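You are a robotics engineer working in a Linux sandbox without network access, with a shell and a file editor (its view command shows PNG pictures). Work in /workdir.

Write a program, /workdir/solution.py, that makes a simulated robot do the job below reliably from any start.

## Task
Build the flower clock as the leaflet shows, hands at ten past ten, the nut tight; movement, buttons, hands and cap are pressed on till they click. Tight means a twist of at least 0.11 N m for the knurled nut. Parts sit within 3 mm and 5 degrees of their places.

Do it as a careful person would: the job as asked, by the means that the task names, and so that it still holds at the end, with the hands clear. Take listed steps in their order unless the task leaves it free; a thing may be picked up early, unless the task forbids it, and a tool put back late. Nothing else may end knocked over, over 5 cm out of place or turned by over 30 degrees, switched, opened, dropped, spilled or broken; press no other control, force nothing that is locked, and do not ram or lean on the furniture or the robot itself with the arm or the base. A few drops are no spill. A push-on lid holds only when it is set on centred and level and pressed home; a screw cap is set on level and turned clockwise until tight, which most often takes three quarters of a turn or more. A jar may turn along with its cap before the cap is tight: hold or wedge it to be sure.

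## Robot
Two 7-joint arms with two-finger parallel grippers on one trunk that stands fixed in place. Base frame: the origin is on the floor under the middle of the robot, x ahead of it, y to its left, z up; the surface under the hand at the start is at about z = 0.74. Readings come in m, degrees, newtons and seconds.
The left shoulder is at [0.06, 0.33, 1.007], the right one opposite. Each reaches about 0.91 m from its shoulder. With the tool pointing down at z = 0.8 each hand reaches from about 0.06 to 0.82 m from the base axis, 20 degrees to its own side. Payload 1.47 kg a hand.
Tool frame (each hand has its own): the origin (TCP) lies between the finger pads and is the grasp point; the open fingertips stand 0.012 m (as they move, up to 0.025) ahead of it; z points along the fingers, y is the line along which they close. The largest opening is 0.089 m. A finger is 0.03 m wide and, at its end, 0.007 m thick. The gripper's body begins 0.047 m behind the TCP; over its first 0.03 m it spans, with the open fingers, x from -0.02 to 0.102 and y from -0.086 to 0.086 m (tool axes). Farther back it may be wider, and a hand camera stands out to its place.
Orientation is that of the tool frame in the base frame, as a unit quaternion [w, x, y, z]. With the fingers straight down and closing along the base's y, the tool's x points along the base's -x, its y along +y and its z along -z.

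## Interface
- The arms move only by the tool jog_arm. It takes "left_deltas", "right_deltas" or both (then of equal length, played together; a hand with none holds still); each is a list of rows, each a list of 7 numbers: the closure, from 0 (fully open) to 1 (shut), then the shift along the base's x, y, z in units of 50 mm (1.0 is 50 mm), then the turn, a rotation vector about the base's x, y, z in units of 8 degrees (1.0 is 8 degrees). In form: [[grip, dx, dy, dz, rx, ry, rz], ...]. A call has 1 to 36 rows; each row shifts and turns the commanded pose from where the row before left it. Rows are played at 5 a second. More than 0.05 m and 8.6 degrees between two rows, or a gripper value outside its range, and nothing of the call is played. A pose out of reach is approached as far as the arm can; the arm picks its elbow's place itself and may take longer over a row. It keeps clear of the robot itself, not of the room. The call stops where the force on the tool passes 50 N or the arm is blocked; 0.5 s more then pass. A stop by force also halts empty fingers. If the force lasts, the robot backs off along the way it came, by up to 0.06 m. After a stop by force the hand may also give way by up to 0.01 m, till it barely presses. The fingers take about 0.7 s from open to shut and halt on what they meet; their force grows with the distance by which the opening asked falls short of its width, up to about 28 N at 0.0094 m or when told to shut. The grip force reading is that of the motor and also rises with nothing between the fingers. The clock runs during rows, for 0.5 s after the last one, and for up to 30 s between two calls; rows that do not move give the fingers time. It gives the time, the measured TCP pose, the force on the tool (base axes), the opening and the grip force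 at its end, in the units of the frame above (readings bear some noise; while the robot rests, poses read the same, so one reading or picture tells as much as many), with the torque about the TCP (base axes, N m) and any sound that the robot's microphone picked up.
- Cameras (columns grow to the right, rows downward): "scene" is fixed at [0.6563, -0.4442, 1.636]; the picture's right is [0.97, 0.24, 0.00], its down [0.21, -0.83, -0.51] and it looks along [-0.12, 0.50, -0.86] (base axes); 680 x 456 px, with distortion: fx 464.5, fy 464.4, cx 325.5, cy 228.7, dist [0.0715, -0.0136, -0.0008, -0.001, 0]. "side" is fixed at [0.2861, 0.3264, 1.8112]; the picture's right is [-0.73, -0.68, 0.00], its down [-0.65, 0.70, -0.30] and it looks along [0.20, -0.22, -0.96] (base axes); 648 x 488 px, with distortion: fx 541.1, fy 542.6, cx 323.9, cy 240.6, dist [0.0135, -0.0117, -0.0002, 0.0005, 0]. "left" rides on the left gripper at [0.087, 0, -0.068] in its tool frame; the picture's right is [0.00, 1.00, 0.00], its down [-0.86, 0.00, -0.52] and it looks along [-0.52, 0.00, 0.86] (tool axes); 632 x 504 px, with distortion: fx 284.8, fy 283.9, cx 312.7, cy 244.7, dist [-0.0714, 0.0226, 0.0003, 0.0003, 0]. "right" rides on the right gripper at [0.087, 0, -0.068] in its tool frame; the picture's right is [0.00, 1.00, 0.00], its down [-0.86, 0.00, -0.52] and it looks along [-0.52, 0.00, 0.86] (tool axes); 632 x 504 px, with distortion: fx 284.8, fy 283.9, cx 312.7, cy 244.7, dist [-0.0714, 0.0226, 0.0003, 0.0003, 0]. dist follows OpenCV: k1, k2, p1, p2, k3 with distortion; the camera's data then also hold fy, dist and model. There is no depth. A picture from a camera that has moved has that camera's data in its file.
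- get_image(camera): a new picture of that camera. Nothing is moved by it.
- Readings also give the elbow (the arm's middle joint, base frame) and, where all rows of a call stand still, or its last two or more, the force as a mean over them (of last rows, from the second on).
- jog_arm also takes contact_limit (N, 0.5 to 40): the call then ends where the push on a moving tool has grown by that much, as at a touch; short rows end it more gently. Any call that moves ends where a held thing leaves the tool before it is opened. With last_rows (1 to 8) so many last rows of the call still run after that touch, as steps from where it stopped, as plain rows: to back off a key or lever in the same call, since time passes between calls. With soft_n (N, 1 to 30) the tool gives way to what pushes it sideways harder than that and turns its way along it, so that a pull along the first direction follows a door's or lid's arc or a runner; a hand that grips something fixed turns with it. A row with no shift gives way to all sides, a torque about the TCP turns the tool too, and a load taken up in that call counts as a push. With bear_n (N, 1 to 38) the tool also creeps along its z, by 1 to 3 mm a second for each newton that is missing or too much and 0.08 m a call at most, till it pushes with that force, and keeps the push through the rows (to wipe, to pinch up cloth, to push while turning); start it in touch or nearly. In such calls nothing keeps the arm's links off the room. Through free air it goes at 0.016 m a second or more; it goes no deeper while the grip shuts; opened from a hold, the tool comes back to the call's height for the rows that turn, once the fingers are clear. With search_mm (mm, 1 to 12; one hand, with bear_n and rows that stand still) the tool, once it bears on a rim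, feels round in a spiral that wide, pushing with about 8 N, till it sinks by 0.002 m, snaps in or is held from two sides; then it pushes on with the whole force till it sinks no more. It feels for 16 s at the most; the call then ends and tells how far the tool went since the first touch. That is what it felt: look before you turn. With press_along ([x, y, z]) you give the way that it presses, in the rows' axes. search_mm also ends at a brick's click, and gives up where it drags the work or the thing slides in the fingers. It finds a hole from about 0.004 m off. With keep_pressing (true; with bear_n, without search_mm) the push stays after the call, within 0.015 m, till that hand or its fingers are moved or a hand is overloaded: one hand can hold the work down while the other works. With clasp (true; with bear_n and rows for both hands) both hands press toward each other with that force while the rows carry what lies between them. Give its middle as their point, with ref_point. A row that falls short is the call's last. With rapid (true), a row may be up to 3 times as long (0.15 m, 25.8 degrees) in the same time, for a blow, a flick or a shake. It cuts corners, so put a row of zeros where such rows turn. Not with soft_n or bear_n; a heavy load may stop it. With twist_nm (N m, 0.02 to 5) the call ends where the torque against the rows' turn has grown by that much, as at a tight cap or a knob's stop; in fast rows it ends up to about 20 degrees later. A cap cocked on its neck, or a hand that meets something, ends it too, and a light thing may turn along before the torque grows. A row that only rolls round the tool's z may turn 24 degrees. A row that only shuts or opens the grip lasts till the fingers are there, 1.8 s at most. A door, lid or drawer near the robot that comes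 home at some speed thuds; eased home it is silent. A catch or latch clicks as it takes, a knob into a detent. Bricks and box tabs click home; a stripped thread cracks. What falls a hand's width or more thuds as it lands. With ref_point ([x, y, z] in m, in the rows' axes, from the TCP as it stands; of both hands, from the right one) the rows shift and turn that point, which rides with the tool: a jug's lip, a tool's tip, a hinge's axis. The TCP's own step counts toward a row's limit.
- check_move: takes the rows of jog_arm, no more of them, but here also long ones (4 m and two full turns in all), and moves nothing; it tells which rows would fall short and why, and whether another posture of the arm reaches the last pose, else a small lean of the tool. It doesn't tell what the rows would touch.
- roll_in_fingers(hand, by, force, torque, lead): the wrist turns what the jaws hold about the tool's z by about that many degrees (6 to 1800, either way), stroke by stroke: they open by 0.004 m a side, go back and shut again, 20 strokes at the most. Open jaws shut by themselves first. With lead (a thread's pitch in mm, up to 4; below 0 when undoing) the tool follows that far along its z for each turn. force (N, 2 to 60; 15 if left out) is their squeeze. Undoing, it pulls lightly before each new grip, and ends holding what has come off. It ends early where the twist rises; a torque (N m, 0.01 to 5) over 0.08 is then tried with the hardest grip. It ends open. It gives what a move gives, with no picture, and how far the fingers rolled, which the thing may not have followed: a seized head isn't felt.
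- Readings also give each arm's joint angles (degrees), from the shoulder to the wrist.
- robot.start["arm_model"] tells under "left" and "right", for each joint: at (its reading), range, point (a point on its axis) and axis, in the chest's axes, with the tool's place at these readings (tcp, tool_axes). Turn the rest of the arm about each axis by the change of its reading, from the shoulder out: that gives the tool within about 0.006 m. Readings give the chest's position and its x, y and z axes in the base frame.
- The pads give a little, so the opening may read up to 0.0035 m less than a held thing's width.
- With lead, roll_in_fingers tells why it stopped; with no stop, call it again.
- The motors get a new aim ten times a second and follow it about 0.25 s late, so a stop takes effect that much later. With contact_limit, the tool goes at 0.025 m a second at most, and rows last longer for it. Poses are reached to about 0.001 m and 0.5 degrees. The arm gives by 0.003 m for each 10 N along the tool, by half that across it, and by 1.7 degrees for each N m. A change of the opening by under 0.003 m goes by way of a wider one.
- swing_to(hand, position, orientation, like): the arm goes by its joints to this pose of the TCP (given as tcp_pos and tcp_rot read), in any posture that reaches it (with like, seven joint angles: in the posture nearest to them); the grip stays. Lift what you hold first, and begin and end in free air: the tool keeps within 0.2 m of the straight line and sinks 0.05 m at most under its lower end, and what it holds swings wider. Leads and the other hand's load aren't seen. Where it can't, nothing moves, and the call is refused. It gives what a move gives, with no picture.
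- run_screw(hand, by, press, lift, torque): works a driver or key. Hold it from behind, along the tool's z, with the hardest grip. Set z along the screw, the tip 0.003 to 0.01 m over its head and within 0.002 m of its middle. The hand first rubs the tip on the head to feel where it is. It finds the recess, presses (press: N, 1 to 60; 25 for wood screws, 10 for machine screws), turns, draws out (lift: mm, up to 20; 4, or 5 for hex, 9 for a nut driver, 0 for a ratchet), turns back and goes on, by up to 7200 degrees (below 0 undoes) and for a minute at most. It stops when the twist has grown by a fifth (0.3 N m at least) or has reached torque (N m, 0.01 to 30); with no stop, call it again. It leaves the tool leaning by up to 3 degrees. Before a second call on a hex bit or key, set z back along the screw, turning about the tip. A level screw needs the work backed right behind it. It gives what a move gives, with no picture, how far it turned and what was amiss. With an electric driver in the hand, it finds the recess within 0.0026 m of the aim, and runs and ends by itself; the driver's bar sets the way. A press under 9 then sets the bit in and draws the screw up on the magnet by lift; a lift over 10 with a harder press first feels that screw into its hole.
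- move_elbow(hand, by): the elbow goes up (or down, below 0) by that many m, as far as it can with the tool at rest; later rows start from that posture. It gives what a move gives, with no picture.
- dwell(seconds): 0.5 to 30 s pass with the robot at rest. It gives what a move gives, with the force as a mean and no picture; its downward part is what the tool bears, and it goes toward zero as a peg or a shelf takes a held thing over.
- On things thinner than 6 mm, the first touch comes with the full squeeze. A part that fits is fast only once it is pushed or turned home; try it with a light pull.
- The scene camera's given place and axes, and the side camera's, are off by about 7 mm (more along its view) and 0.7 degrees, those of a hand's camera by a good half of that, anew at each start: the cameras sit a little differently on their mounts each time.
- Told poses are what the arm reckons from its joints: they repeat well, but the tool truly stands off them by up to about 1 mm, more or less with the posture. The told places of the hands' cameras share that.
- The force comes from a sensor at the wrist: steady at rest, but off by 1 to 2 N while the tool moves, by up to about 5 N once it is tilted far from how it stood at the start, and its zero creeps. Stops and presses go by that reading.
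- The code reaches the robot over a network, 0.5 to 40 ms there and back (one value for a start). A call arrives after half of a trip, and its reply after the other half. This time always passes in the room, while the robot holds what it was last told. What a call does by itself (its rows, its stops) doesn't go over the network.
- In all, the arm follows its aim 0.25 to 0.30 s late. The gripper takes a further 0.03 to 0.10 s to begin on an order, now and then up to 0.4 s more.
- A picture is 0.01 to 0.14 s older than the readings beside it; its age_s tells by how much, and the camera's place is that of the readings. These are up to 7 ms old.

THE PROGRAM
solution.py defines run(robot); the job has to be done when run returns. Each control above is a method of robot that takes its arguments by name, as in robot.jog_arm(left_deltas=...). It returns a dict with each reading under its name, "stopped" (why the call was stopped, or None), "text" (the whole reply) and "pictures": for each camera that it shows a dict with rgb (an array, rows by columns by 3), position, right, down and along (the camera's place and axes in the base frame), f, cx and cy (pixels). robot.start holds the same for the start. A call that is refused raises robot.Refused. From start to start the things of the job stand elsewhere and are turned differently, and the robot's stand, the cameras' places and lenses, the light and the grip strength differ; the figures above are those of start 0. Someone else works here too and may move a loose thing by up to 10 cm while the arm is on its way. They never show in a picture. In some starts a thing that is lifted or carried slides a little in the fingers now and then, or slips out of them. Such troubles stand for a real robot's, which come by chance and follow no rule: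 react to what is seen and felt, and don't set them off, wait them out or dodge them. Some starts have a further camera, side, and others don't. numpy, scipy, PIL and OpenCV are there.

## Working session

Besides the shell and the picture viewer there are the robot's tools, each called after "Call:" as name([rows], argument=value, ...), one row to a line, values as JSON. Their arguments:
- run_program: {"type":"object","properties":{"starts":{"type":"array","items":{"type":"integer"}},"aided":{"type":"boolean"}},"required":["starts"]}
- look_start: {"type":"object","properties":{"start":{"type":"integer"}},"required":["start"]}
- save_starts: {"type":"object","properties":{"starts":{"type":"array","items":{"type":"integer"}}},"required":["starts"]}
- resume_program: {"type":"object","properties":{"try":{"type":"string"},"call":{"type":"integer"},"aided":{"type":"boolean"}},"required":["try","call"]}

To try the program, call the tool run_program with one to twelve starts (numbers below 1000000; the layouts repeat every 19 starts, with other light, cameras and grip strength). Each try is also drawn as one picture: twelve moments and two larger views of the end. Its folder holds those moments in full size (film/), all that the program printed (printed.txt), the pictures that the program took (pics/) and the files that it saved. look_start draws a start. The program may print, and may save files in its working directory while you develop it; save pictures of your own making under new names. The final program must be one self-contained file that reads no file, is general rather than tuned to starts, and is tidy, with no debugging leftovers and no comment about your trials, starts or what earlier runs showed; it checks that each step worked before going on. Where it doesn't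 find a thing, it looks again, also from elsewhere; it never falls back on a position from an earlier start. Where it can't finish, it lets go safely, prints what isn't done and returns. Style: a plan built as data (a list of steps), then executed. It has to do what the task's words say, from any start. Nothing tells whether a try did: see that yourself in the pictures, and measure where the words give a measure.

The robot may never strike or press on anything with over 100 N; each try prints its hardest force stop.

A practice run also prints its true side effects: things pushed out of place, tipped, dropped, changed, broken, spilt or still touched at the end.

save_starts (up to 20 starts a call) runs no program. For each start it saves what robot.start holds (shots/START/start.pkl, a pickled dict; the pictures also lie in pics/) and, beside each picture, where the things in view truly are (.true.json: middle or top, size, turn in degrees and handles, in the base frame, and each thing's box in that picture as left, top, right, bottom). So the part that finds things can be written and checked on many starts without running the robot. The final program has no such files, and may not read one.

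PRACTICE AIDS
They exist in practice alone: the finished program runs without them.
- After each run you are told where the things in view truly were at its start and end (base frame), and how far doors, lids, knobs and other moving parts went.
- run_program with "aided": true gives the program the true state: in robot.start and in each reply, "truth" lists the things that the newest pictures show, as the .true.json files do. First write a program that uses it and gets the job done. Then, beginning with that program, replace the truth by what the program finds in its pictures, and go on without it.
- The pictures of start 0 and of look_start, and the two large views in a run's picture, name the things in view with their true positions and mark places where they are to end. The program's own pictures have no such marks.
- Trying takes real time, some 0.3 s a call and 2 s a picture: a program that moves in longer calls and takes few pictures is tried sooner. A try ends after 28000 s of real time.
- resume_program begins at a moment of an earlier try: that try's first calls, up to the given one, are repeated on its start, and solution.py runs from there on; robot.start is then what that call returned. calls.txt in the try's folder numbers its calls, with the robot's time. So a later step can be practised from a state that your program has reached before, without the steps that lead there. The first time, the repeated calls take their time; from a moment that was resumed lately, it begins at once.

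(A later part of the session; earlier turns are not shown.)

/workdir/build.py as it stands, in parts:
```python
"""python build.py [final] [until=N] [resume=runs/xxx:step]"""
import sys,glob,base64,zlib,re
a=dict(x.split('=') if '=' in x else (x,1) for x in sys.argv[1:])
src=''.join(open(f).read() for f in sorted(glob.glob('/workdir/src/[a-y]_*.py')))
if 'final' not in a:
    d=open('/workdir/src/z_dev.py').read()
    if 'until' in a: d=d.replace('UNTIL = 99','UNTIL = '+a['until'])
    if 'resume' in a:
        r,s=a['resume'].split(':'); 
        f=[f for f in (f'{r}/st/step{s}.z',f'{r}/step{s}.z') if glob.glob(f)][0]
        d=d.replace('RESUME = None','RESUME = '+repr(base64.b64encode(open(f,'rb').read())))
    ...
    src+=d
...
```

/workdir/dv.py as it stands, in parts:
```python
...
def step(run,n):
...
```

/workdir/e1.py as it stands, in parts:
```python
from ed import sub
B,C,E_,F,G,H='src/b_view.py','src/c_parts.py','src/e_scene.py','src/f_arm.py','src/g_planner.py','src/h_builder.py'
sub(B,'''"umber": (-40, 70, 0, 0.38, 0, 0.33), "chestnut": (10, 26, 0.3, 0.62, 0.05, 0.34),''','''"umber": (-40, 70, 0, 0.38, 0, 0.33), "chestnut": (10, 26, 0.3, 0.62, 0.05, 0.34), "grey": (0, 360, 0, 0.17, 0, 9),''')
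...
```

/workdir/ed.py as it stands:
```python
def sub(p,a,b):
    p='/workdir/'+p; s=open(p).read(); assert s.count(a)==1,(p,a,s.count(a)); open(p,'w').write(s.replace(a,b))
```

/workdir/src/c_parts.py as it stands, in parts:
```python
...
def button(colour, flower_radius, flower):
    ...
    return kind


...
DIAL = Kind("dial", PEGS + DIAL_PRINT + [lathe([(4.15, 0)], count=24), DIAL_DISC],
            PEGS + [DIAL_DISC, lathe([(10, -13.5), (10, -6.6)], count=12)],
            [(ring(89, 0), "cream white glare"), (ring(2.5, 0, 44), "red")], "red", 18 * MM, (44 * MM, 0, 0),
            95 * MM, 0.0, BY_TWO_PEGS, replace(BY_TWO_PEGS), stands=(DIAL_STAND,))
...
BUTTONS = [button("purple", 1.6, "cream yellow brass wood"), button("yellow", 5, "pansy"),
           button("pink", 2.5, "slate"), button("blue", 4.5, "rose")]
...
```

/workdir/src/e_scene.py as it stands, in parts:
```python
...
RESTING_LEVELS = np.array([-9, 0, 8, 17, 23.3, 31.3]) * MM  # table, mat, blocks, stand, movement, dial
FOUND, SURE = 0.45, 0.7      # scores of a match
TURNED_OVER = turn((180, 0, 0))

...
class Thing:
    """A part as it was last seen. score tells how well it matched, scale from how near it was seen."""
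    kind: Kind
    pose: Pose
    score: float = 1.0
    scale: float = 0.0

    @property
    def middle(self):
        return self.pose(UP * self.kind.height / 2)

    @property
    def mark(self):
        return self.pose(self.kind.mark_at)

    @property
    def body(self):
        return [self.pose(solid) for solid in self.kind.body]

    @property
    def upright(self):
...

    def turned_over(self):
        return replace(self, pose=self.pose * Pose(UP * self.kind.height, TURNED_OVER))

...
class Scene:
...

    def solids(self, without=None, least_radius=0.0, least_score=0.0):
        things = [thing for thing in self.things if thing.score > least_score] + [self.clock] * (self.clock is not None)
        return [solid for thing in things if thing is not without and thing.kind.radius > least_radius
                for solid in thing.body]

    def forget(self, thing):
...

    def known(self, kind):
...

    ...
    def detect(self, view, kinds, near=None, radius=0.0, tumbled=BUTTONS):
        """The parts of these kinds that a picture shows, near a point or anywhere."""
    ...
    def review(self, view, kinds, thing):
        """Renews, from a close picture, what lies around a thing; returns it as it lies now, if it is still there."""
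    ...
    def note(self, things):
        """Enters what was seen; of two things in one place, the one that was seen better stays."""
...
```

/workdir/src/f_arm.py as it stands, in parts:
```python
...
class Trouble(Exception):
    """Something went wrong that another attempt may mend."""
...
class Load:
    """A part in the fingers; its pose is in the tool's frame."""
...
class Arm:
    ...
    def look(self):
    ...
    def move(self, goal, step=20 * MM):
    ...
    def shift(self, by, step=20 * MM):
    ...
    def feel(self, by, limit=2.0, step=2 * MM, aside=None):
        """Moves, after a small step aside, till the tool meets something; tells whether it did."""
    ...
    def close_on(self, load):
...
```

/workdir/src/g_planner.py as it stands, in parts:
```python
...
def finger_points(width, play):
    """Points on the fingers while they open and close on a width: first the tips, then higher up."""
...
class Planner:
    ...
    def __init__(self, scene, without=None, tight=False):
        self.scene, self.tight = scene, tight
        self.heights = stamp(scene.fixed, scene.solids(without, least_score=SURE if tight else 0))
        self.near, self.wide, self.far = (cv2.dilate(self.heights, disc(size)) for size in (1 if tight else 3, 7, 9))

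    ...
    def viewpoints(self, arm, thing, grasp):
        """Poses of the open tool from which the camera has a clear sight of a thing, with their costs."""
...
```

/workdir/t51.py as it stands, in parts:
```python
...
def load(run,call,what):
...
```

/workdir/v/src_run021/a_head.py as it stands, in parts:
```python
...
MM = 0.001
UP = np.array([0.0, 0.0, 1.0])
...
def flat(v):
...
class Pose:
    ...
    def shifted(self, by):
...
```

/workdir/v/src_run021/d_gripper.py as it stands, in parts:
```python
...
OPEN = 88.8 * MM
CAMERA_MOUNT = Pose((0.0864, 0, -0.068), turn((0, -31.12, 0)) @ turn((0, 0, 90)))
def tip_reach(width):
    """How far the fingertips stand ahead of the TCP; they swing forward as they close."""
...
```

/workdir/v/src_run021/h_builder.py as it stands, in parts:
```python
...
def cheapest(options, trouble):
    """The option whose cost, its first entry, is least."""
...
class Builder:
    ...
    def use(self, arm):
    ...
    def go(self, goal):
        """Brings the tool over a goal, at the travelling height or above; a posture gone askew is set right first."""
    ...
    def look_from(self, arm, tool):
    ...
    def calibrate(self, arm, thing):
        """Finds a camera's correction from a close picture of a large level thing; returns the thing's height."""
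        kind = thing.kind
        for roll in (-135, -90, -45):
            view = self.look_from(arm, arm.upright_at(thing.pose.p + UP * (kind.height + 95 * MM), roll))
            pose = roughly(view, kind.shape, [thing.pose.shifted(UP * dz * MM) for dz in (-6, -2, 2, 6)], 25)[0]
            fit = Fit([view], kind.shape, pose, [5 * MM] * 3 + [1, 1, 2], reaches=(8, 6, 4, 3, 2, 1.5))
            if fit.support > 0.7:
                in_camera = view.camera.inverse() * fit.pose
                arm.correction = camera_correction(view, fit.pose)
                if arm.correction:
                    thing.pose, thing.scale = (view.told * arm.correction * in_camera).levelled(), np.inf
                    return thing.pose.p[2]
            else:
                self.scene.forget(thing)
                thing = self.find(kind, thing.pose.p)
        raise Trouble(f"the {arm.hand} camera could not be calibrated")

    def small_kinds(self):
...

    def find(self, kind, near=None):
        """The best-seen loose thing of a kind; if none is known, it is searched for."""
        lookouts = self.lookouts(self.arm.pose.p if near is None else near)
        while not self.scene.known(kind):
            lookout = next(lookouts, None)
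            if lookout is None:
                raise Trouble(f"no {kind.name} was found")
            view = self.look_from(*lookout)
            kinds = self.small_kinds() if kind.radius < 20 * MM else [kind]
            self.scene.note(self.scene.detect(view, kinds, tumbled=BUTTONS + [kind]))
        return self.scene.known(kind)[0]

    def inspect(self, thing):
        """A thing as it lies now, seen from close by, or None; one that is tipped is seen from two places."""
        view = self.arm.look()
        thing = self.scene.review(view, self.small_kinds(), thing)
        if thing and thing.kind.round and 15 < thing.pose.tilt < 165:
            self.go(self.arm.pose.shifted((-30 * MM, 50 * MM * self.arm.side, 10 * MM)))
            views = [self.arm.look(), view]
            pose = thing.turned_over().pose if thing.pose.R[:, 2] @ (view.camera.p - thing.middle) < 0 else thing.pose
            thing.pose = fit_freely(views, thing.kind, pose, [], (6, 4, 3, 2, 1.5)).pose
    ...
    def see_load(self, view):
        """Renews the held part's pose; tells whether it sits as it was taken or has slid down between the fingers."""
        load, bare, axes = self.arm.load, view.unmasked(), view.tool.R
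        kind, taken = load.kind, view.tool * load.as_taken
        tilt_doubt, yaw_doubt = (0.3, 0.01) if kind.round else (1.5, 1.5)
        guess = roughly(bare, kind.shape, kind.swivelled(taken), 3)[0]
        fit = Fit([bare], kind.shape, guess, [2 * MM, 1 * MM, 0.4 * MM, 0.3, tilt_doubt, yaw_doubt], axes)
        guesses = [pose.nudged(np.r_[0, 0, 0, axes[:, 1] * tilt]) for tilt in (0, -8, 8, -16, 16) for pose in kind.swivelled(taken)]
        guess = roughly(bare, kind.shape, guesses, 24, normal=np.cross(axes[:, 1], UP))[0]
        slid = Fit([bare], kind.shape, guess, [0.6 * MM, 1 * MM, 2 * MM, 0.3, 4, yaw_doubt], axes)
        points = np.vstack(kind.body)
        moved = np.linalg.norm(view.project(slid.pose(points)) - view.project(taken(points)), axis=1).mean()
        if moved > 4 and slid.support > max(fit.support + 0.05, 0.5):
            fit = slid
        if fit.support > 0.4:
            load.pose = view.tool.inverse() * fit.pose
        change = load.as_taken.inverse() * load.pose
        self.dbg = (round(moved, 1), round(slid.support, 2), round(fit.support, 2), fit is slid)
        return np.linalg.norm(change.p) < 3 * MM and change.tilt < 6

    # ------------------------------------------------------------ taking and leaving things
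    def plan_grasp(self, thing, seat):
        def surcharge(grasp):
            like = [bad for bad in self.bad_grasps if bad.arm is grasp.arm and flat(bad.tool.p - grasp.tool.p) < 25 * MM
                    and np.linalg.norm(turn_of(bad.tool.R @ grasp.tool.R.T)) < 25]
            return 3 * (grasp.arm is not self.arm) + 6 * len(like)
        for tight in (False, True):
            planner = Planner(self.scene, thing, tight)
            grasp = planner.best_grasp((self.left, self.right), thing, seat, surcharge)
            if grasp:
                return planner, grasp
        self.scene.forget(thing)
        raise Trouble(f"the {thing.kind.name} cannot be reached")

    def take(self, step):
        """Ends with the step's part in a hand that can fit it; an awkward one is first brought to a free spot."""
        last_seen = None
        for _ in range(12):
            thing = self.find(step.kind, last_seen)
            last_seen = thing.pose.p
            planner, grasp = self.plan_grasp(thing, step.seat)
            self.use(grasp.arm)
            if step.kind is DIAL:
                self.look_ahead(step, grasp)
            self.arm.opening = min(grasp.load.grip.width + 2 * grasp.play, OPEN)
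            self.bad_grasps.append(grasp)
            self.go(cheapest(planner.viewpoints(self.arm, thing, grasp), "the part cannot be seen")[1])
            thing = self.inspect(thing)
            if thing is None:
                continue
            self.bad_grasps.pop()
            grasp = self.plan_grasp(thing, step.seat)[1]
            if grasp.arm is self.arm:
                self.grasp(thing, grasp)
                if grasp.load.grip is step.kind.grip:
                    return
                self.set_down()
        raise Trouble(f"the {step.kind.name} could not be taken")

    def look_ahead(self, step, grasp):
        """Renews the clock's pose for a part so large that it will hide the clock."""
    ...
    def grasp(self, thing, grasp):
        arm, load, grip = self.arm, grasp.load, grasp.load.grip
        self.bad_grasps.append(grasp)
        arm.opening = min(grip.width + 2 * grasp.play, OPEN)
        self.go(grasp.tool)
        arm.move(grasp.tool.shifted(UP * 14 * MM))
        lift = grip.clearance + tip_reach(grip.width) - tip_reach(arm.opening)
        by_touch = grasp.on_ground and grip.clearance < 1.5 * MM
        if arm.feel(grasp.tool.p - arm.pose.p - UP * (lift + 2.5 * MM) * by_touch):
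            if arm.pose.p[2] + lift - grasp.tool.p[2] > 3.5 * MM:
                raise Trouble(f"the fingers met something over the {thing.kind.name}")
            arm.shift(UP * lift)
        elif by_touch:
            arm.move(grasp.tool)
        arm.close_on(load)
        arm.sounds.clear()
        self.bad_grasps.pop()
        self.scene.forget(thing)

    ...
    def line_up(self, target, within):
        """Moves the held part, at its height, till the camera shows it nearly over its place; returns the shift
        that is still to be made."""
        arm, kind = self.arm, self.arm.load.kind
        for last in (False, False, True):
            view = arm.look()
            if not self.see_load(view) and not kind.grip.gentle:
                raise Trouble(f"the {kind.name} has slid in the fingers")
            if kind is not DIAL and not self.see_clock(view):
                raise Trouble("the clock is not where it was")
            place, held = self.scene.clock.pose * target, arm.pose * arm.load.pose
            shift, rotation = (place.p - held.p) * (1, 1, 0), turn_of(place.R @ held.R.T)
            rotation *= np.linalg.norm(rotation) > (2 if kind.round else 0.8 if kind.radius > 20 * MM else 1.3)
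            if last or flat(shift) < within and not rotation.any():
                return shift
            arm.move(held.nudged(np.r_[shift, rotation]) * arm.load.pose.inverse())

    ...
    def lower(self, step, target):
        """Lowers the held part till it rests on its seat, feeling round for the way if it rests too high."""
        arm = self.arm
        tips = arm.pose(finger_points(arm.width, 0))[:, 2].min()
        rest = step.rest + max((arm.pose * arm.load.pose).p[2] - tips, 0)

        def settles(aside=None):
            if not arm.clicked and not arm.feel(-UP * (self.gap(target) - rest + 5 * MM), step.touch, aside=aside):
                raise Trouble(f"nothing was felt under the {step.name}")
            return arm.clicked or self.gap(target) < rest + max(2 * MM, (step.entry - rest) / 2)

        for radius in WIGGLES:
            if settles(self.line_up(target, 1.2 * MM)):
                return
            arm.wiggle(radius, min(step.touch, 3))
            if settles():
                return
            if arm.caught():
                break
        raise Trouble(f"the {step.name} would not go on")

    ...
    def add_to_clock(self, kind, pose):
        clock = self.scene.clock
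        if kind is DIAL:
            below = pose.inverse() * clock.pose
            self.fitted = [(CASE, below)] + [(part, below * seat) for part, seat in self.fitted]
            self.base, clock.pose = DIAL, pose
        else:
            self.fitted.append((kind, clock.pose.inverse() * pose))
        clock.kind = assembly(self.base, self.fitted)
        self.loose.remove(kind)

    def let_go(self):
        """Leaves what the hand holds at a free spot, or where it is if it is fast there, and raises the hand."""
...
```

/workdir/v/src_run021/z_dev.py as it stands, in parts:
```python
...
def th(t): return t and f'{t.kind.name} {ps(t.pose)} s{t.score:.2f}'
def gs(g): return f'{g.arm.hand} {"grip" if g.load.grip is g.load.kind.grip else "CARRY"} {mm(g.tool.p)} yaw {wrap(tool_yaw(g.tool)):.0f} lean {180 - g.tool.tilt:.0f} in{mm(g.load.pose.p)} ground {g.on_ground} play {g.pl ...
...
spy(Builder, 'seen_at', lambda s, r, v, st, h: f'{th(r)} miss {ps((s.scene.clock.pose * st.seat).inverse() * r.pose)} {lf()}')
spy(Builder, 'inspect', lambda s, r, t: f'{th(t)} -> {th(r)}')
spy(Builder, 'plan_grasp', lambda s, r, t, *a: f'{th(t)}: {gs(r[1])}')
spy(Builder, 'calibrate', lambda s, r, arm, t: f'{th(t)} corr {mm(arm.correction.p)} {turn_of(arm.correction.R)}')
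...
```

```bash
cd /workdir && cat > e2.py <<'E'
from ed import sub
B,C,E_,F,G,H='src/b_view.py','src/c_parts.py','src/e_scene.py','src/f_arm.py','src/g_planner.py','src/h_builder.py'
sub(E_,'FOUND, SURE = 0.45, 0.7      # scores of a match\n','FOUND = 0.45                # the least score of a match\n')
sub(E_,'''    def turned_over(self):''','''    @property
    def doubtful(self):
        """Shadows and wood can pass for a plain part, though not for a flowered button."""
        return self.score < 0.7 and self.kind not in BUTTONS

    def turned_over(self):''')
sub(E_,'''    def solids(self, without=None, least_radius=0.0, least_score=0.0):
        things = [thing for thing in self.things if thing.score > least_score] + [self.clock] * (self.clock is not None)
''','''    def solids(self, without=None, least_radius=0.0, doubtful=True):
        things = [thing for thing in self.things if doubtful or not thing.doubtful] + [self.clock] * (self.clock is not None)
''')
sub(G,'least_score=SURE if tight else 0','doubtful=not tight')
sub(H,'''    def find(self, kind, near=None):
        """The best-seen loose thing of a kind; if none is known, it is searched for."""
        lookouts = self.lookouts(self.arm.pose.p if near is None else near)
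        while not self.scene.known(kind):
            lookout = next(lookouts, None)
            if lookout is None:
                raise Trouble(f"no {kind.name} was found")
            view = self.look_from(*lookout)
            kinds = self.small_kinds() if kind.radius < 20 * MM else [kind]
            self.scene.note(self.scene.detect(view, kinds, tumbled=BUTTONS + [kind]))
        return self.scene.known(kind)[0]

    def inspect(self, thing):
        """A thing as it lies now, seen from close by, or None; one that is tipped is seen from two places."""
        view = self.arm.look()
        thing = self.scene.review(view, self.small_kinds(), thing)
        if thing and thing.kind.round and 15 < thing.pose.tilt < 165:
            self.go(self.arm.pose.shifted((-30 * MM, 50 * MM * self.arm.side, 10 * MM)))
            views = [self.arm.look(), view]
''','''    def failures(self, thing):
        return sum(flat(bad.tool(bad.load.pose.p) - thing.pose.p) < 20 * MM for bad in self.bad_grasps
                   if bad.load.kind is thing.kind)

    def find(self, kind, lookouts=None):
        """The likeliest loose thing of a kind. The lookouts are gone through till a likely one is known;
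        if none are given, it is searched for only when none at all is known."""
        scene = self.scene
        if lookouts is None:
            lookouts = iter(()) if scene.known(kind) else self.lookouts(self.arm.pose.p)
        while all(thing.doubtful or self.failures(thing) > 2 for thing in scene.known(kind)):
            lookout = next(lookouts, None)
            if lookout is None:
                break
            view = self.look_from(*lookout)
            kinds = self.small_kinds() if kind.radius < 20 * MM else [kind]
            scene.note(scene.detect(view, kinds, tumbled=BUTTONS + [kind]))
        if not scene.known(kind):
            raise Trouble(f"no {kind.name} was found")
        return max(scene.known(kind), key=lambda thing: thing.score - 0.15 * self.failures(thing))

    def inspect(self, thing, viewpoints):
        """A thing as it lies now, seen from close by, or None; one that is tipped is seen from two places."""
        view = self.look_from(self.arm, cheapest(viewpoints, f"the {thing.kind.name} cannot be seen")[1])
        thing = self.scene.review(view, self.small_kinds(), thing)
        others = [(cost, tool) for cost, tool in viewpoints
                  if cost < np.inf and flat(tool(CAMERA_MOUNT.p) - view.camera.p) > 40 * MM]
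        if thing and thing.kind.round and 15 < thing.pose.tilt < 165 and others:
            views = [self.look_from(self.arm, cheapest(others, "")[1]), view]
''')
sub(H,'''                thing = self.find(kind, thing.pose.p)''','''                thing = self.find(kind, self.lookouts(thing.pose.p))''')
sub(H,'''                return planner, grasp
        self.scene.forget(thing)
        raise Trouble(f"the {thing.kind.name} cannot be reached")
''','''                break
        else:
            print(f"a {thing.kind.name} is seen where it cannot be gripped")
            self.scene.forget(thing)
        return planner, grasp
''')
sub(H,'''        last_seen = None
        for _ in range(12):
            thing = self.find(step.kind, last_seen)
            last_seen = thing.pose.p
            planner, grasp = self.plan_grasp(thing, step.seat)
            self.use(grasp.arm)
            if step.kind is DIAL:
                self.look_ahead(step, grasp)
            self.arm.opening = min(grasp.load.grip.width + 2 * grasp.play, OPEN)
            self.bad_grasps.append(grasp)
            self.go(cheapest(planner.viewpoints(self.arm, thing, grasp), "the part cannot be seen")[1])
            thing = self.inspect(thing)
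            if thing is None:
                continue
            self.bad_grasps.pop()
            grasp = self.plan_grasp(thing, step.seat)[1]
            if grasp.arm is self.arm:
                self.grasp(thing, grasp)
''','''        lookouts = None
        for _ in range(12):
            thing = self.find(step.kind, lookouts)
            lookouts = lookouts or self.lookouts(thing.pose.p)
            planner, grasp = self.plan_grasp(thing, step.seat)
            if grasp is None:
                continue
            self.use(grasp.arm)
            if step.kind is DIAL:
                self.look_ahead(step, grasp)
            self.bad_grasps.append(grasp)
            thing = self.inspect(thing, list(planner.viewpoints(self.arm, thing, grasp)))
            if thing is None:
                continue
            self.bad_grasps.pop()
            grasp = self.plan_grasp(thing, step.seat)[1]
            if grasp and grasp.arm is self.arm:
                self.grasp(thing, grasp)
''')
sub(H,'''        lift = grip.clearance + tip_reach(grip.width) - tip_reach(arm.opening)
        by_touch = grasp.on_ground and grip.clearance < 1.5 * MM
        if arm.feel(grasp.tool.p - arm.pose.p - UP * (lift + 2.5 * MM) * by_touch):
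            if arm.pose.p[2] + lift - grasp.tool.p[2] > 3.5 * MM:
                raise Trouble(f"the fingers met something over the {thing.kind.name}")
            arm.shift(UP * lift)
        elif by_touch:
            arm.move(grasp.tool)
        arm.close_on(load)
''','''        lift = min(grip.clearance, 0.8 * MM) + tip_reach(grip.width) - tip_reach(arm.opening)
        by_touch = grasp.on_ground and grip.clearance < 1.5 * MM
        if arm.feel(grasp.tool.p - arm.pose.p - UP * (lift + 2.5 * MM) * by_touch):
            if arm.pose.p[2] + lift - grasp.tool.p[2] > (5 if thing.kind.height > 5 * MM else 3) * MM:
                raise Trouble(f"the fingers met something over the {thing.kind.name}")
            arm.shift(UP * lift)
        elif by_touch:
            arm.move(grasp.tool)
        missed = grasp.tool.R.T @ (grasp.tool.p - arm.pose.p) * (1, 0, 1)
        arm.close_on(Load(load.kind, grip, load.pose.shifted(missed)))
''')
sub(H,'''        return np.linalg.norm(change.p) < 3 * MM and change.tilt < 6
''','''        return change.tilt < 12 if load.grip.gentle else np.linalg.norm(change.p) < 3 * MM and change.tilt < 6
''')
sub(H,'''if not self.see_load(view) and not kind.grip.gentle:''','''if not self.see_load(view):''')
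sub(H,'''        tips = arm.pose(finger_points(arm.width, 0))[:, 2].min()
        rest = step.rest + max((arm.pose * arm.load.pose).p[2] - tips, 0)

        def settles(aside=None):
''','''
        def settles(aside=None):
            tips = arm.pose(finger_points(arm.width, 0))[:, 2].min()
            rest = step.rest + max((arm.pose * arm.load.pose).p[2] - tips, 0)
''')
sub(H,'''        self.loose.remove(kind)
''','''        self.loose.remove(kind)
        self.scene.things = [thing for thing in self.scene.things if thing.kind in self.loose]
''')
sub('src/z_dev.py',"lambda s, r, t: f'{th(t)} -> {th(r)}'","lambda s, r, t, *a: f'{th(t)} -> {th(r)}'")
sub('src/z_dev.py',"{gs(r[1])}","{r[1] and gs(r[1])}")
E
PYTHONPATH=. python e2.py && python build.py && cat fake.py | head -40; cat t41.py | head -30
```

```text
1927 lines
"""crude offline stand-in for the robot, to exercise the program's logic: python fake.py start [slip=p] [shove=p] [until=n]"""
import sys,os,glob,json,pickle,subprocess
A=dict(x.split('=') for x in sys.argv[2:]); S=int(sys.argv[1]); out=f'/tmp/fake{S}'; subprocess.run(f'rm -rf {out}; mkdir -p {out}; python /workdir/build.py out={out}/s.py until={A.get("until",99)} >/dev/null',shell=True); os.chdir(out)
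exec(compile(open('s.py').read(),out+'/s.py','exec'))
rng=np.random.default_rng(S+int(A.get('seed',0)))
def truth(s):
    T={}
    for f in glob.glob(f'/workdir/shots/{s}/pics/*.true.json'):
        for t in json.load(open(f))['things']: T[(t['name'],tuple(t['centre']))]=t
    return list(T.values())
def rgb(n):
    c=COLOURS[n.split()[0]]; h=(c[0]+c[1])/2%360; s=(c[2]+min(c[3],.8))/2; v=(c[4]+min(c[5],1.1))/2
    return cv2.cvtColor(np.float32([[[h,s,v]]]),cv2.COLOR_HSV2RGB)[0,0]*255
class Refused(Exception): pass
class Fake:
    Refused=Refused
    def __init__(s):
        st=pickle.load(open(f'/workdir/shots/{S}/start.pkl','rb')); s.cam=st['pictures']; s.t=0
        T=truth(S); d=np.array([t for t in T if 'dial' in t['name']][0]['centre']); c=np.r_[d[:2]-[.01,.3],.749]
        s.board=Pose(c+[.01,0,0]); s.leaflet=Pose(s.board((.21,0,-.009))); s.case=Thing(CASE,Pose(c)); K={k.name:k for k in _ALLK}
        s.things=[s.case,Thing(DIAL,Pose.level(s.board(DIAL_STAND.p),35)),Thing(HOUR_HAND,Pose.level(c+[.07,-.275,.008],-90)),Thing(MINUTE_HAND,Pose.level(c+[.121,-.275,.008],-90))]
        for t in T:
            n=t['name'].replace('flower ','').replace('clock ','').replace('knurled ','')
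            if n not in K or n in('dial','case','hour hand','minute hand'): continue
            k=K[n]; p=np.array(t['centre'])
            if k is MOVEMENT: s.things.append(Thing(k,Pose.level((*(p-heading(t['yaw']+90)*.006)[:2],t['foot_top_z'][0]),t['yaw']+90))); continue
            R=turn(UP*t['yaw'])@turn((0,t.get('tilt',0),0))
            if 20<t.get('tilt',0)<60:
                q=s.board.inverse()(p); o=azimuth((np.sign(q[0]),0) if abs(q[0])-.16>abs(q[1])-.42 else (0,np.sign(q[1]))); R=turn(UP*o)@turn((0,t['tilt'],0))
            if t.get('tilt',0)==0: p[2]=t['foot_top_z'][0]+k.height/2
            s.things.append(Thing(k,Pose(p-R[:,2]*k.height/2,R)))
        for k,n,p in [(b,3,None) for b in BUTTONS]+[(CAP,1,None),(NUT,1,0)]:
            while sum(t.kind is k for t in s.things)<n:
                q=s.board(np.r_[rng.uniform(-.13,.1),rng.uniform(-.38,-.1),0])
                if all(flat(t.pose.p-q)>t.kind.radius+.04 for t in s.things): s.things.append(Thing(k,Pose(q))); print('added',k.name)
        s.fixed=stamp(np.full(GRID.shape[:2],.74,np.float32),map(s.board,[MAT]+FIXTURES)); s.fast=set(); s.thread=4.5*MM; s.a={}
        for h in('left','right'):
            w,x,y,z=st[h+'_tcp_rot']; P=Pose(st[h+'_tcp_pos'],Rotation.from_quat([x,y,z,w]).as_matrix())
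            s.a[h]=dict(cmd=P,pose=P,w=OPEN,g=0,held=None,q=st[h+'_joint angles'][6],F=0,T=0,side=1 if h=='left' else -1)
        s.start=s.reply()
import re,glob,sys
for f in sorted(glob.glob(f'runs/{sys.argv[1]}_*/log.txt')):
    plan=None
    for l in open(f):
        if 'plan_grasp' in l and 'TROUBLE' not in l: plan=l
        if 'grasp.feel' in l and plan:
            m=re.search(r's: (.*?) \((.*?)\) y.*? t(\S+) s(\S+): (\w+) (\w+) \((.*?)\) yaw (\S+) lean (\S+) in\((.*?)\) ground (\w+)',plan)
            z=float(re.search(r'-> \((.*?)\)',l).group(1).split()[2]); pz=float(m.group(7).split()[2])
            if ('stopped' in l and m.group(1)[:4] not in ('dial','hour','minu')) or int(m.group(9))!=0:
                print(f[5:16],l.split()[0],m.group(1)[:6],m.group(2),'t',m.group(3),m.group(6),'yaw',m.group(8),'lean',m.group(9),'in',m.group(10),m.group(11),'STOP' if 'stopped' in l else '',round(z-pz,1))
```

```bash
cd /workdir && cat > e3.py <<'E'
from ed import sub
H='src/h_builder.py'
sub(H,'''        missed = grasp.tool.R.T @ (grasp.tool.p - arm.pose.p) * (1, 0, 1)
        arm.close_on(Load(load.kind, grip, load.pose.shifted(missed)))
''','''        missed = grasp.tool.p - arm.pose.p
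        missed[2] *= not by_touch or abs(missed[2]) > 1.5 * MM
        arm.close_on(Load(load.kind, grip, load.pose.shifted(grasp.tool.R.T @ missed * (1, 0, 1))))
''')
E
PYTHONPATH=. python e3.py && python build.py && (OMP_NUM_THREADS=1 timeout 550 python fake.py 9 2>&1 | tail -8 & OMP_NUM_THREADS=1 timeout 550 python fake.py 14 slip=0.05 shove=0.05 2>&1 | tail -8; wait)
```

```text
1928 lines
dial: the clock was not found
dial: the clock was not found
dial: the clock was not found
  FAKE shove pink button
dial: the clock was not found
Not done: dial, brass washer, nut, purple button at 12, yellow button at 1, pink button at 2, blue button at 3, purple button at 4, yellow button at 5, pink button at 6, blue button at 7, purple button at 8, yellow button at 9, pink button at 10, blue button at 11, hour hand, minute hand, cap
sim 811s real 20s cpu 20s calls 433 pics 146 0:41 1:17 2:718!
fast 1 thread 4.5
added cap
true board [0.55 0.17 0.75]
yellow button at 5: the fingers did not close on the part
yellow button at 9: the fingers did not close on the part
yellow button at 9: the fingers did not close on the part
The clock is built.
sim 745s real 43s cpu 43s calls 513 pics 109 0:35 1:17 2:29 3:26 4:123 5:22 6:30 7:23 8:23 9:30 10:48 11:27 12:30 13:60 14:57 15:26 16:26 17:28 18:23 19:25
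fast 16 thread -0.09
```

```bash
cd /tmp/fake14 && grep -v get_image log.txt | sed -n '/=== step 1 /,$p' | cut -c1-170 | head -50; sed -n 40,140p /workdir/fake.py
```

```text
=== step 1 rubber washer after call 52
   plan_grasp 0.1s: rubber washer (381.2 164.5 758.0) y-0.0 t0.0 s0.91: right grip (381.2 164.5 777.8) yaw 180 lean 0 in(0.0 0.0 19.8) ground False play 0.006
53 73s r inspect.look_from.go.travel 6r d(-111.8 143.7 1.4) a0  -> (382.2 163.8 844.0) F[0, 0, 0.0] Tz0 w88.8 g0.2 q0,57  
   inspect 0.6s: rubber washer (381.2 164.5 758.0) y-0.0 t0.0 s0.91 -> rubber washer (382.8 165.0 758.0) y0.0 t0.0 s0.94
   plan_grasp 0.1s: rubber washer (382.8 165.0 758.0) y0.0 t0.0 s0.94: right grip (382.8 165.0 777.8) yaw -180 lean 0 in(0.0 0.0 19.8) ground False play 0.006
55 74s r take.grasp.go.travel 2r d(1.6 0.4 -1.4) a0  -> (383.8 164.3 842.6) F[0, 0, 0.0] Tz0 w38.0 g0.2 q0,57  
56 75s r take.grasp.move 4r d(-0.0 0.0 -50.8) a0  -> (383.8 164.3 791.8) F[0, 0, 0.0] Tz0 w38.0 g0.2 q0,57  
57 78s r take.grasp.feel 9r d(0.0 -0.0 -14.0) a0 {'contact_limit': 2.0} -> (383.8 164.3 777.8) F[0, 0, 0.0] Tz0 w38.0 g0.2 q0,57  
58 78s r take.grasp.close_on 1r d(0.0 0.0 0.0) a0  -> (383.8 164.3 777.8) F[0, 0, 0.0] Tz0 w25.5 g5 q0,57  
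59 81s r bring.go.travel 11r d(109.8 -145.0 64.8) a0  -> (493.6 19.3 842.6) F[0, 0, 0.0] Tz0 w25.5 g5 q0,39  
   see_load 0.1s: True d(0.1 0.0 0.2) t0.0 y0.0 world (492.7 20.0 822.7) y0.0 t0.0 [0.5, 1.0, 1.0, 0.0]
   see_clock 0.0s: True (492.7 20.0 750.0) y0.0 t0.1 [sup 0.81 n1134 b-0.25]
   gap 0.0s: 49.6 off (0.0 -0.0 49.6)
61 83s r bring.feel 9r d(-0.0 0.0 -31.9) a0 {'contact_limit': 2.0} -> (493.6 19.3 810.8) F[0, 0, 0.0] Tz0 w25.5 g5 q0,39  
   see_load 0.1s: True d(0.2 0.0 0.1) t0.0 y0.0 world (492.7 20.0 790.8) y0.0 t0.0 [0.5, 1.0, 1.0, 0.0]
   see_clock 0.0s: True (492.5 20.0 749.6) y0.1 t0.1 [sup 0.84 n1158 b-0.22]
   gap 0.0s: 18.1 off (0.2 -0.0 18.1)
63 86s r lower.settles.feel 12r d(-0.2 0.0 -18.2) a0 {'contact_limit': 2.0} -> (493.3 19.3 796.9) F[0, 0, 0.4] Tz0 w25.5 g5 q0,39 contact 
   gap 0.0s: 4.3 off (0.0 -0.0 4.3)
64 87s r release.open_to 1r d(0.0 0.0 0.0) a0  -> (493.3 19.3 796.7) F[0, 0, 0.0] Tz0 w33.0 g0.2 q0,39  
65 88s r on_seat.go.travel 5r d(0.0 0.0 45.9) a0  -> (493.3 19.3 842.6) F[0, 0, 0.0] Tz0 w33.0 g0.2 q0,39  
   see_clock 0.0s: True (492.7 20.0 750.0) y-0.0 t0.1 [sup 0.81 n1134 b-0.31]
   seen_at 0.0s: rubber washer (493.0 20.0 773.3) y-0.0 t0.1 s1.00 miss (0.3 -0.0 0.2) y0.0 t0.0 [sup 1.00 n58 b-0.39]
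=== step 2 dial after call 66
   plan_grasp 0.0s: dial (501.4 319.4 780.6) y35.0 t0.0 s0.93: left grip (443.7 279.1 796.6) yaw -145 lean 0 in(70.4 0.0 16.0) ground True play 0.0035
67 89s r use.park.swing.travel 3r d(0.0 0.0 67.4) a0  -> (493.3 19.3 910.0) F[0, 0, 0.0] Tz0 w33.0 g0.2 q0,39  
68 92s r use.park.swing.swing swing_to #20  -> (341.0 -470.7 1000.0) F[0, 0, 0.0] Tz0 w33.0 g0.2 q0,0  
69 96s l look_ahead.look_from.go.travel 14r d(82.2 -449.9 -157.3) a27  -> (423.2 19.4 842.7) F[0, 0, 0.0] Tz0 w88.8 g0.2 q0,41  
   see_clock 0.0s: True (492.3 20.0 750.1) y-0.0 t0.0 [sup 0.96 n1113 b-0.35]
71 98s l inspect.look_from.go.travel 8r d(21.6 259.0 1.4) a35  -> (444.7 278.4 844.0) F[0, 0, 0.0] Tz0 w88.8 g0.2 q0,43  
   inspect 0.2s: dial (501.4 319.4 780.6) y35.0 t0.0 s0.93 -> None
73 102s l find.look_from.go.travel 21r d(84.7 44.0 106.0) a156  -> (529.5 322.4 950.0) F[0, 0, 0.0] Tz0 w88.8 g0.2 q0,-120  
   plan_grasp 0.0s: dial (501.5 319.0 781.6) y35.0 t0.0 s0.95: left grip (495.4 389.1 797.7) yaw 95 lean 0 in(70.4 0.0 16.0) ground True play 0.0035
75 104s l look_ahead.look_from.go.travel 8r d(-1.0 -242.2 -107.3) a1  -> (528.5 80.2 842.6) F[0, 0, 0.0] Tz0 w88.8 g0.2 q0,-92  
   see_clock 0.0s: True (491.8 19.7 750.1) y-0.0 t0.0 [sup 0.89 n1224 b-0.29]
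77 107s l inspect.look_from.go.travel 9r d(-32.0 308.2 1.4) a35  -> (496.4 388.4 844.0) F[0, 0, 0.0] Tz0 w88.8 g0.2 q0,-93  
   inspect 0.2s: dial (501.5 319.0 781.6) y35.0 t0.0 s0.95 -> dial (502.0 319.7 780.4) y35.0 t0.0 s0.87
   plan_grasp 0.0s: dial (502.0 319.7 780.4) y35.0 t0.0 s0.87: left grip (495.9 389.7 796.4) yaw 95 lean 0 in(70.4 -0.0 16.0) ground True play 0.0035
79 108s l take.grasp.go.travel 2r d(0.4 0.7 -1.4) a0  -> (496.9 389.0 842.6) F[0, 0, 0.0] Tz0 w85.0 g0.2 q0,-93  
80 109s l take.grasp.move 3r d(-0.0 0.0 -32.3) a0  -> (496.8 389.0 810.4) F[0, 0, 0.0] Tz0 w85.0 g0.2 q0,-93  
81 111s l take.grasp.feel 11r d(0.0 0.0 -19.0) a0 {'contact_limit': 2.0} -> (496.8 389.0 791.4) F[0, 0, 0.0] Tz0 w85.0 g0.2 q0,-93  
82 112s l take.grasp.move 2r d(0.0 0.0 5.0) a0  -> (496.8 389.0 796.4) F[0, 0, 0.0] Tz0 w85.0 g0.2 q0,-93  
83 113s l take.grasp.close_on 1r d(0.0 0.0 0.0) a0  -> (496.8 389.0 796.4) F[0, 0, 0.0] Tz0 w77.5 g25 q0,-93  
84 116s l bring.go.travel 13r d(31.1 -309.1 51.1) a35  -> (528.0 80.0 847.5) F[0, 0, 0.0] Tz0 w0.0 g0.2 q0,-92  
85 117s l let_go.open_to 1r d(0.0 0.0 0.0) a0  -> (528.0 80.0 847.5) F[0, 0, 0.0] Tz0 w8.0 g0.2 q0,-92  
86 118s l let_go.go.travel 1r d(0.0 0.0 0.0) a0  -> (528.0 80.0 847.5) F[0, 0, 0.0] Tz0 w8.0 g0.2 q0,-92  
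87 119s l use.park.swing.travel 3r d(0.0 0.0 62.5) a0  -> (528.0 80.0 910.0) F[0, 0, 0.0] Tz0 w8.0 g0.2 q0,-92  
88 122s l use.park.swing.swing swing_to #25  -> (341.0 469.3 1000.0) F[0, 0, 0.0] Tz0 w8.0 g0.2 q0,0  
89 127s r find_clock.look_from.go.travel 23r d(188.3 493.1 -50.0) a184  -> (529.3 22.4 950.0) F[0, 0, 0.0] Tz0 w88.8 g0.2 q0,-120  
   see_clock 0.0s: True (491.3 20.5 751.6) y-0.0 t0.0 [sup 0.63 n1004 b-0.31]
        s.start=s.reply()
    def reply(s,stopped=None,heard=None):
        r=dict(time=s.t,stopped=stopped)
        if heard: r['heard']=heard
        for h,a in s.a.items():
            x,y,z,w=Rotation.from_matrix(a['pose'].R).as_quat()
            r.update({h+'_tcp_pos':list(a['pose'].p+[.001,-.0007,0]),h+'_tcp_rot':[w,x,y,z],h+'_gripper_width':a['w'],h+'_grasp_force':a['g'],h+'_wrist_force':[0,0,round(float(a['F']),1)],h+'_ft_torque':[0,0,round(a['T'],2)],h+'_joint angles':[0]*6+[a['q']],h+'_elbow':[.06,.33*a['side'],1.3]})
        return r
    def seat(s,t):
        for st in _plan():
            if st.kind is t.kind:
                P=s.case.pose*Pose(UP*(0 if st.kind in(MOVEMENT,RUBBER_WASHER,DIAL) else .032))*st.seat
                if flat(P.p-t.pose.p)<.012: return st,P
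        return None,None
    def ground(s,t,pts):
        H=stamp(s.fixed,[x for o in s.things if o is not t and o.kind.radius>.02 and flat(o.pose.p-pts[0])<.2 for x in o.body if np.ptp(x[:,0])>.01]); return (H[cells(pts)]-pts[:,2]).max()
    def pen(s,a,P):
        tips=P(box((-12,12),(a['w']*500+1,-a['w']*500-1),(tip_reach(a['w'])*1000,)))
        pen=s.ground(a['held'] and a['held'][0],tips)-.002*(a['w']>.05) if tips[:,2].min()<.785 else -1
        if a['held']:
            t,rel=a['held']; t.pose=P*rel; st,Q=s.seat(t)
            if st:
                z=Q.p[2]+(st.entry if flat(Q.p-t.pose.p)>.001 and t.pose.p[2]>Q.p[2]+st.entry-.004 and not a.get('in') else s.thread if t.kind is NUT else 0)
                a['in']=t.pose.p[2]<Q.p[2]+st.entry-.0005 and (z<Q.p[2]+st.entry or t.kind is NUT and flat(Q.p-t.pose.p)<.001 or a.get('in')); pen=max(pen,z-t.pose.p[2])
            elif t.pose.p[2]<.8: pen=max(pen,s.ground(t,np.vstack(t.body)))
        return pen
    def drop(s,a):
        t=a['held'][0]; a['held']=None; a['in']=False; st,Q=s.seat(t)
        if st and flat(Q.p-t.pose.p)<.003: t.pose=Pose.level(Q.p+UP*(s.thread if t.kind is NUT else 0),t.pose.yaw); return
        if t.pose.tilt<50: t.pose=t.pose.levelled()
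        elif t.pose.tilt<130: t.pose=Pose(t.pose.p,turn(UP*azimuth(t.pose.R[:,2]))@turn((0,90,0)))
        t.pose=t.pose.shifted(UP*s.ground(t,np.vstack(t.body)))
    def jog_arm(s,left_deltas=None,right_deltas=None,contact_limit=None,twist_nm=None,**k):
        h='left' if left_deltas else 'right'; a=s.a[h]; rows=np.array(left_deltas or right_deltas); F0,T0=a['F'],a['T']; heard=[]; sh=np.array([.06,.33*a['side'],1.007])
        assert len(rows)<=36 and 0<=rows[:,0].min() and rows[:,0].max()<=1
        for r in rows:
            assert np.linalg.norm(r[1:4])<=1.0001 and np.linalg.norm(r[4:])*8<=(24 if not r[1:6].any() or np.linalg.norm(r[4:6])<.01 else 8.6),r
            w=(1-r[0])*OPEN; s.t+=max(.2,np.linalg.norm(r[1:4])*2*bool(contact_limit))
            if a['held'] and w>a['w']+.001: s.drop(a)
            if not a['held']:
                w0=a['w']; a['w'],a['g']=w,.2
                for t in s.things:
                    for g in(t.kind.grip,t.kind.carry):
                        if g and w<g.width<w0 and not a['held'] and any(np.all(abs(q)<(.014,(w0-g.width)/2,.03)) and q[2]<tip_reach(g.width)+.003 for q in (a['pose'].inverse()(t.pose(p)) for p,_ in g.sites)):
                            rel=a['pose'].inverse()*t.pose
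                            if t.kind is not DIAL and t not in s.fast: rel.p[1]=0
                            a['held']=(t,rel); a['w'],a['g']=g.width-.0005,5 if g.gentle else 25
            elif rng.random()<float(A.get('slip',0)) and a['pose'].p[2]>.83: print('  FAKE slip',a['held'][0].kind.name); s.drop(a); a['w'],a['g']=w,.2
            n=int(max(1,np.linalg.norm(r[1:4])*50/(.7 if contact_limit else 50),abs(r[6])*8/3*bool(twist_nm)))
            for _ in range(n):
                old=a['cmd']; a['cmd']=P=old.nudged(np.r_[r[1:4]*.05,r[4:]*8]/n); wr=lambda P:P.p-.247*P.R[:,2]-sh
                dy=wrap(tool_yaw(P)-tool_yaw(old)); a['q']+=a['side']*(dy-wrap(azimuth(wr(P))-azimuth(wr(old))))
                if abs(a['q'])>175: print('  FAKE q7',a['q'],where())
                if np.linalg.norm(wr(P))>.73: print('  FAKE reach',round(np.linalg.norm(wr(P)),3),mm(P.p),where())
                t=a['held'] and a['held'][0]
                if t and t.kind is NUT and a['F']>0 and a.get('in'): s.thread+=dy/360*.00075
                a['T']=max(.01,-s.thread/.00075*8*.2) if t and t.kind is NUT and dy<0 else a['T']*(dy==0 and bool(t))
                pen=max(s.pen(a,P),0); was=a['F']; a['F']=pen/GIVE
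                a['pose']=Pose((*a['pose'].p[:2],P.p[2]+pen),P.R) if pen and was else P.shifted(UP*pen)
                if t:
                    t.pose=a['pose']*a['held'][1]; st,Q=s.seat(t)
                    if st and a.get('in') and a['F']>4.5 and t not in s.fast and st.force and t.kind is not NUT: s.fast.add(t); heard.append('snap')
                why='contact' if contact_limit and a['F']-F0>contact_limit else 'twist' if twist_nm and a['T']-T0>twist_nm else 'force' if a['F']>50 else None
                if why:
                    if why!='twist': a['cmd']=a['pose'].shifted(-UP*.0002); a['F']=.4
                    s.t+=.5; return s.reply(why,heard)
        s.t+=.5; return s.reply(None,heard)
    def swing_to(s,hand,position,orientation,like):
        w,x,y,z=orientation; a=s.a[hand]; a['cmd']=a['pose']=P=Pose(position,Rotation.from_quat([x,y,z,w]).as_matrix()); a['q']=like[6]; s.t+=3; return s.reply()
    def get_image(s,camera):
        a=s.a[camera]; C=a['pose']*CAMERA_MOUNT; pic=dict(s.cam[camera],position=C.p,right=C.R[:,0],down=C.R[:,1],along=C.R[:,2]); v=View(pic); im=np.zeros_like(v.rgb); im[:]=(150,140,150)
        if rng.random()<float(A.get('shove',0)):
            t=rng.choice([t for t in s.things if t.kind.radius<.02 and not s.seat(t)[0] and not any(b['held'] and b['held'][0] is t for b in s.a.values())] or [None])
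            q=s.board(np.r_[rng.uniform(-.13,.1),rng.uniform(-.38,-.1),0])
            if t and all(flat(o.pose.p-q)>o.kind.radius+.04 for o in s.things): t.pose=Pose(q); print('  FAKE shove',t.kind.name)
        def fill(x,c):
            if ((x-C.p)@C.R[:,2]).min()<.01: x=x[(x-C.p)@C.R[:,2]>.01]
            if len(x)>2: cv2.fillConvexPoly(im,cv2.convexHull(np.round(v.project(x)*16).astype(np.int32)),tuple(map(float,c)),cv2.LINE_AA,4)
        def big(x,c,n=12):
            lo,hi=x.min(0),x.max(0); X=np.linspace(lo,hi,n+1)
            for i in range(n):
                for j in range(n): fill(s.board(box(X[i:i+2,0]*1000+[-.3,.3],X[j:j+2,1]*1000+[-.3,.3],(lo[2]*1000,hi[2]*1000))),c)
        big(box((210,375),(-215,215),(-9,)),(240,240,240),5); big(MAT,MAT_RGB); big(RAIL,(130,150,190),4)
        for x in FIXTURES[1:]: fill(s.board(x),(140,140,140))
        def draw(t):
            k=t.kind; base=rgb(k.paint[0][1])
            for i,x in enumerate(k.shape[::-1]):
                hole=np.ptp(x[:,2])==0 and np.ptp(x[:,0])<.0095 and k is not DIAL and len(x)>10
                if hole and t.pose.R[:,2]@(C.p-t.pose.p)<0: continue
                c=base*(.4 if hole else [.85,1.15,1.0][i%3]) if k is not DIAL else base if i==0 else rgb('red') if x is DIAL_PRINT[0] else base*.6
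                if k is CASE and any(x is y for y in HANGER): c=rgb('brass')*(.5 if x is HANGER[0] else 1)
                if k is MOVEMENT: c=rgb('red') if x is HOUSING[0] else (170,170,170) if any(x is y for y in SHAFT) else np.full(3,[50,50,80][i%3])
                fill(t.pose(x),c)
            if k in BUTTONS and t.pose.R[:,2]@(C.p-t.middle)>0: fill(t.pose(k.paint[1][0]*(1.4,1.4,1)),rgb(k.paint[1][1]))
        held=a['held'] and a['held'][0]
        for t in sorted(s.things,key=lambda t:t.pose.p[2]):
            if t is not held: draw(t)
        for i,x in enumerate(both_sides(FINGER,a['w'])[::-1]): fill(a['pose'](x),np.full(3,[20,60,100][i%3]))
        if held: draw(held)
        pic['rgb']=np.clip(im+rng.normal(0,1,im.shape),0,255).astype(np.uint8); s.n=getattr(s,'n',0)+1; cv2.imwrite(f'{s.n:03d}.jpg',pic['rgb'][...,::-1])
        return dict(pictures={camera:pic})
```

```bash
cd /workdir && python build.py && cp -r src v/src_run022
```

```text
1928 lines
```

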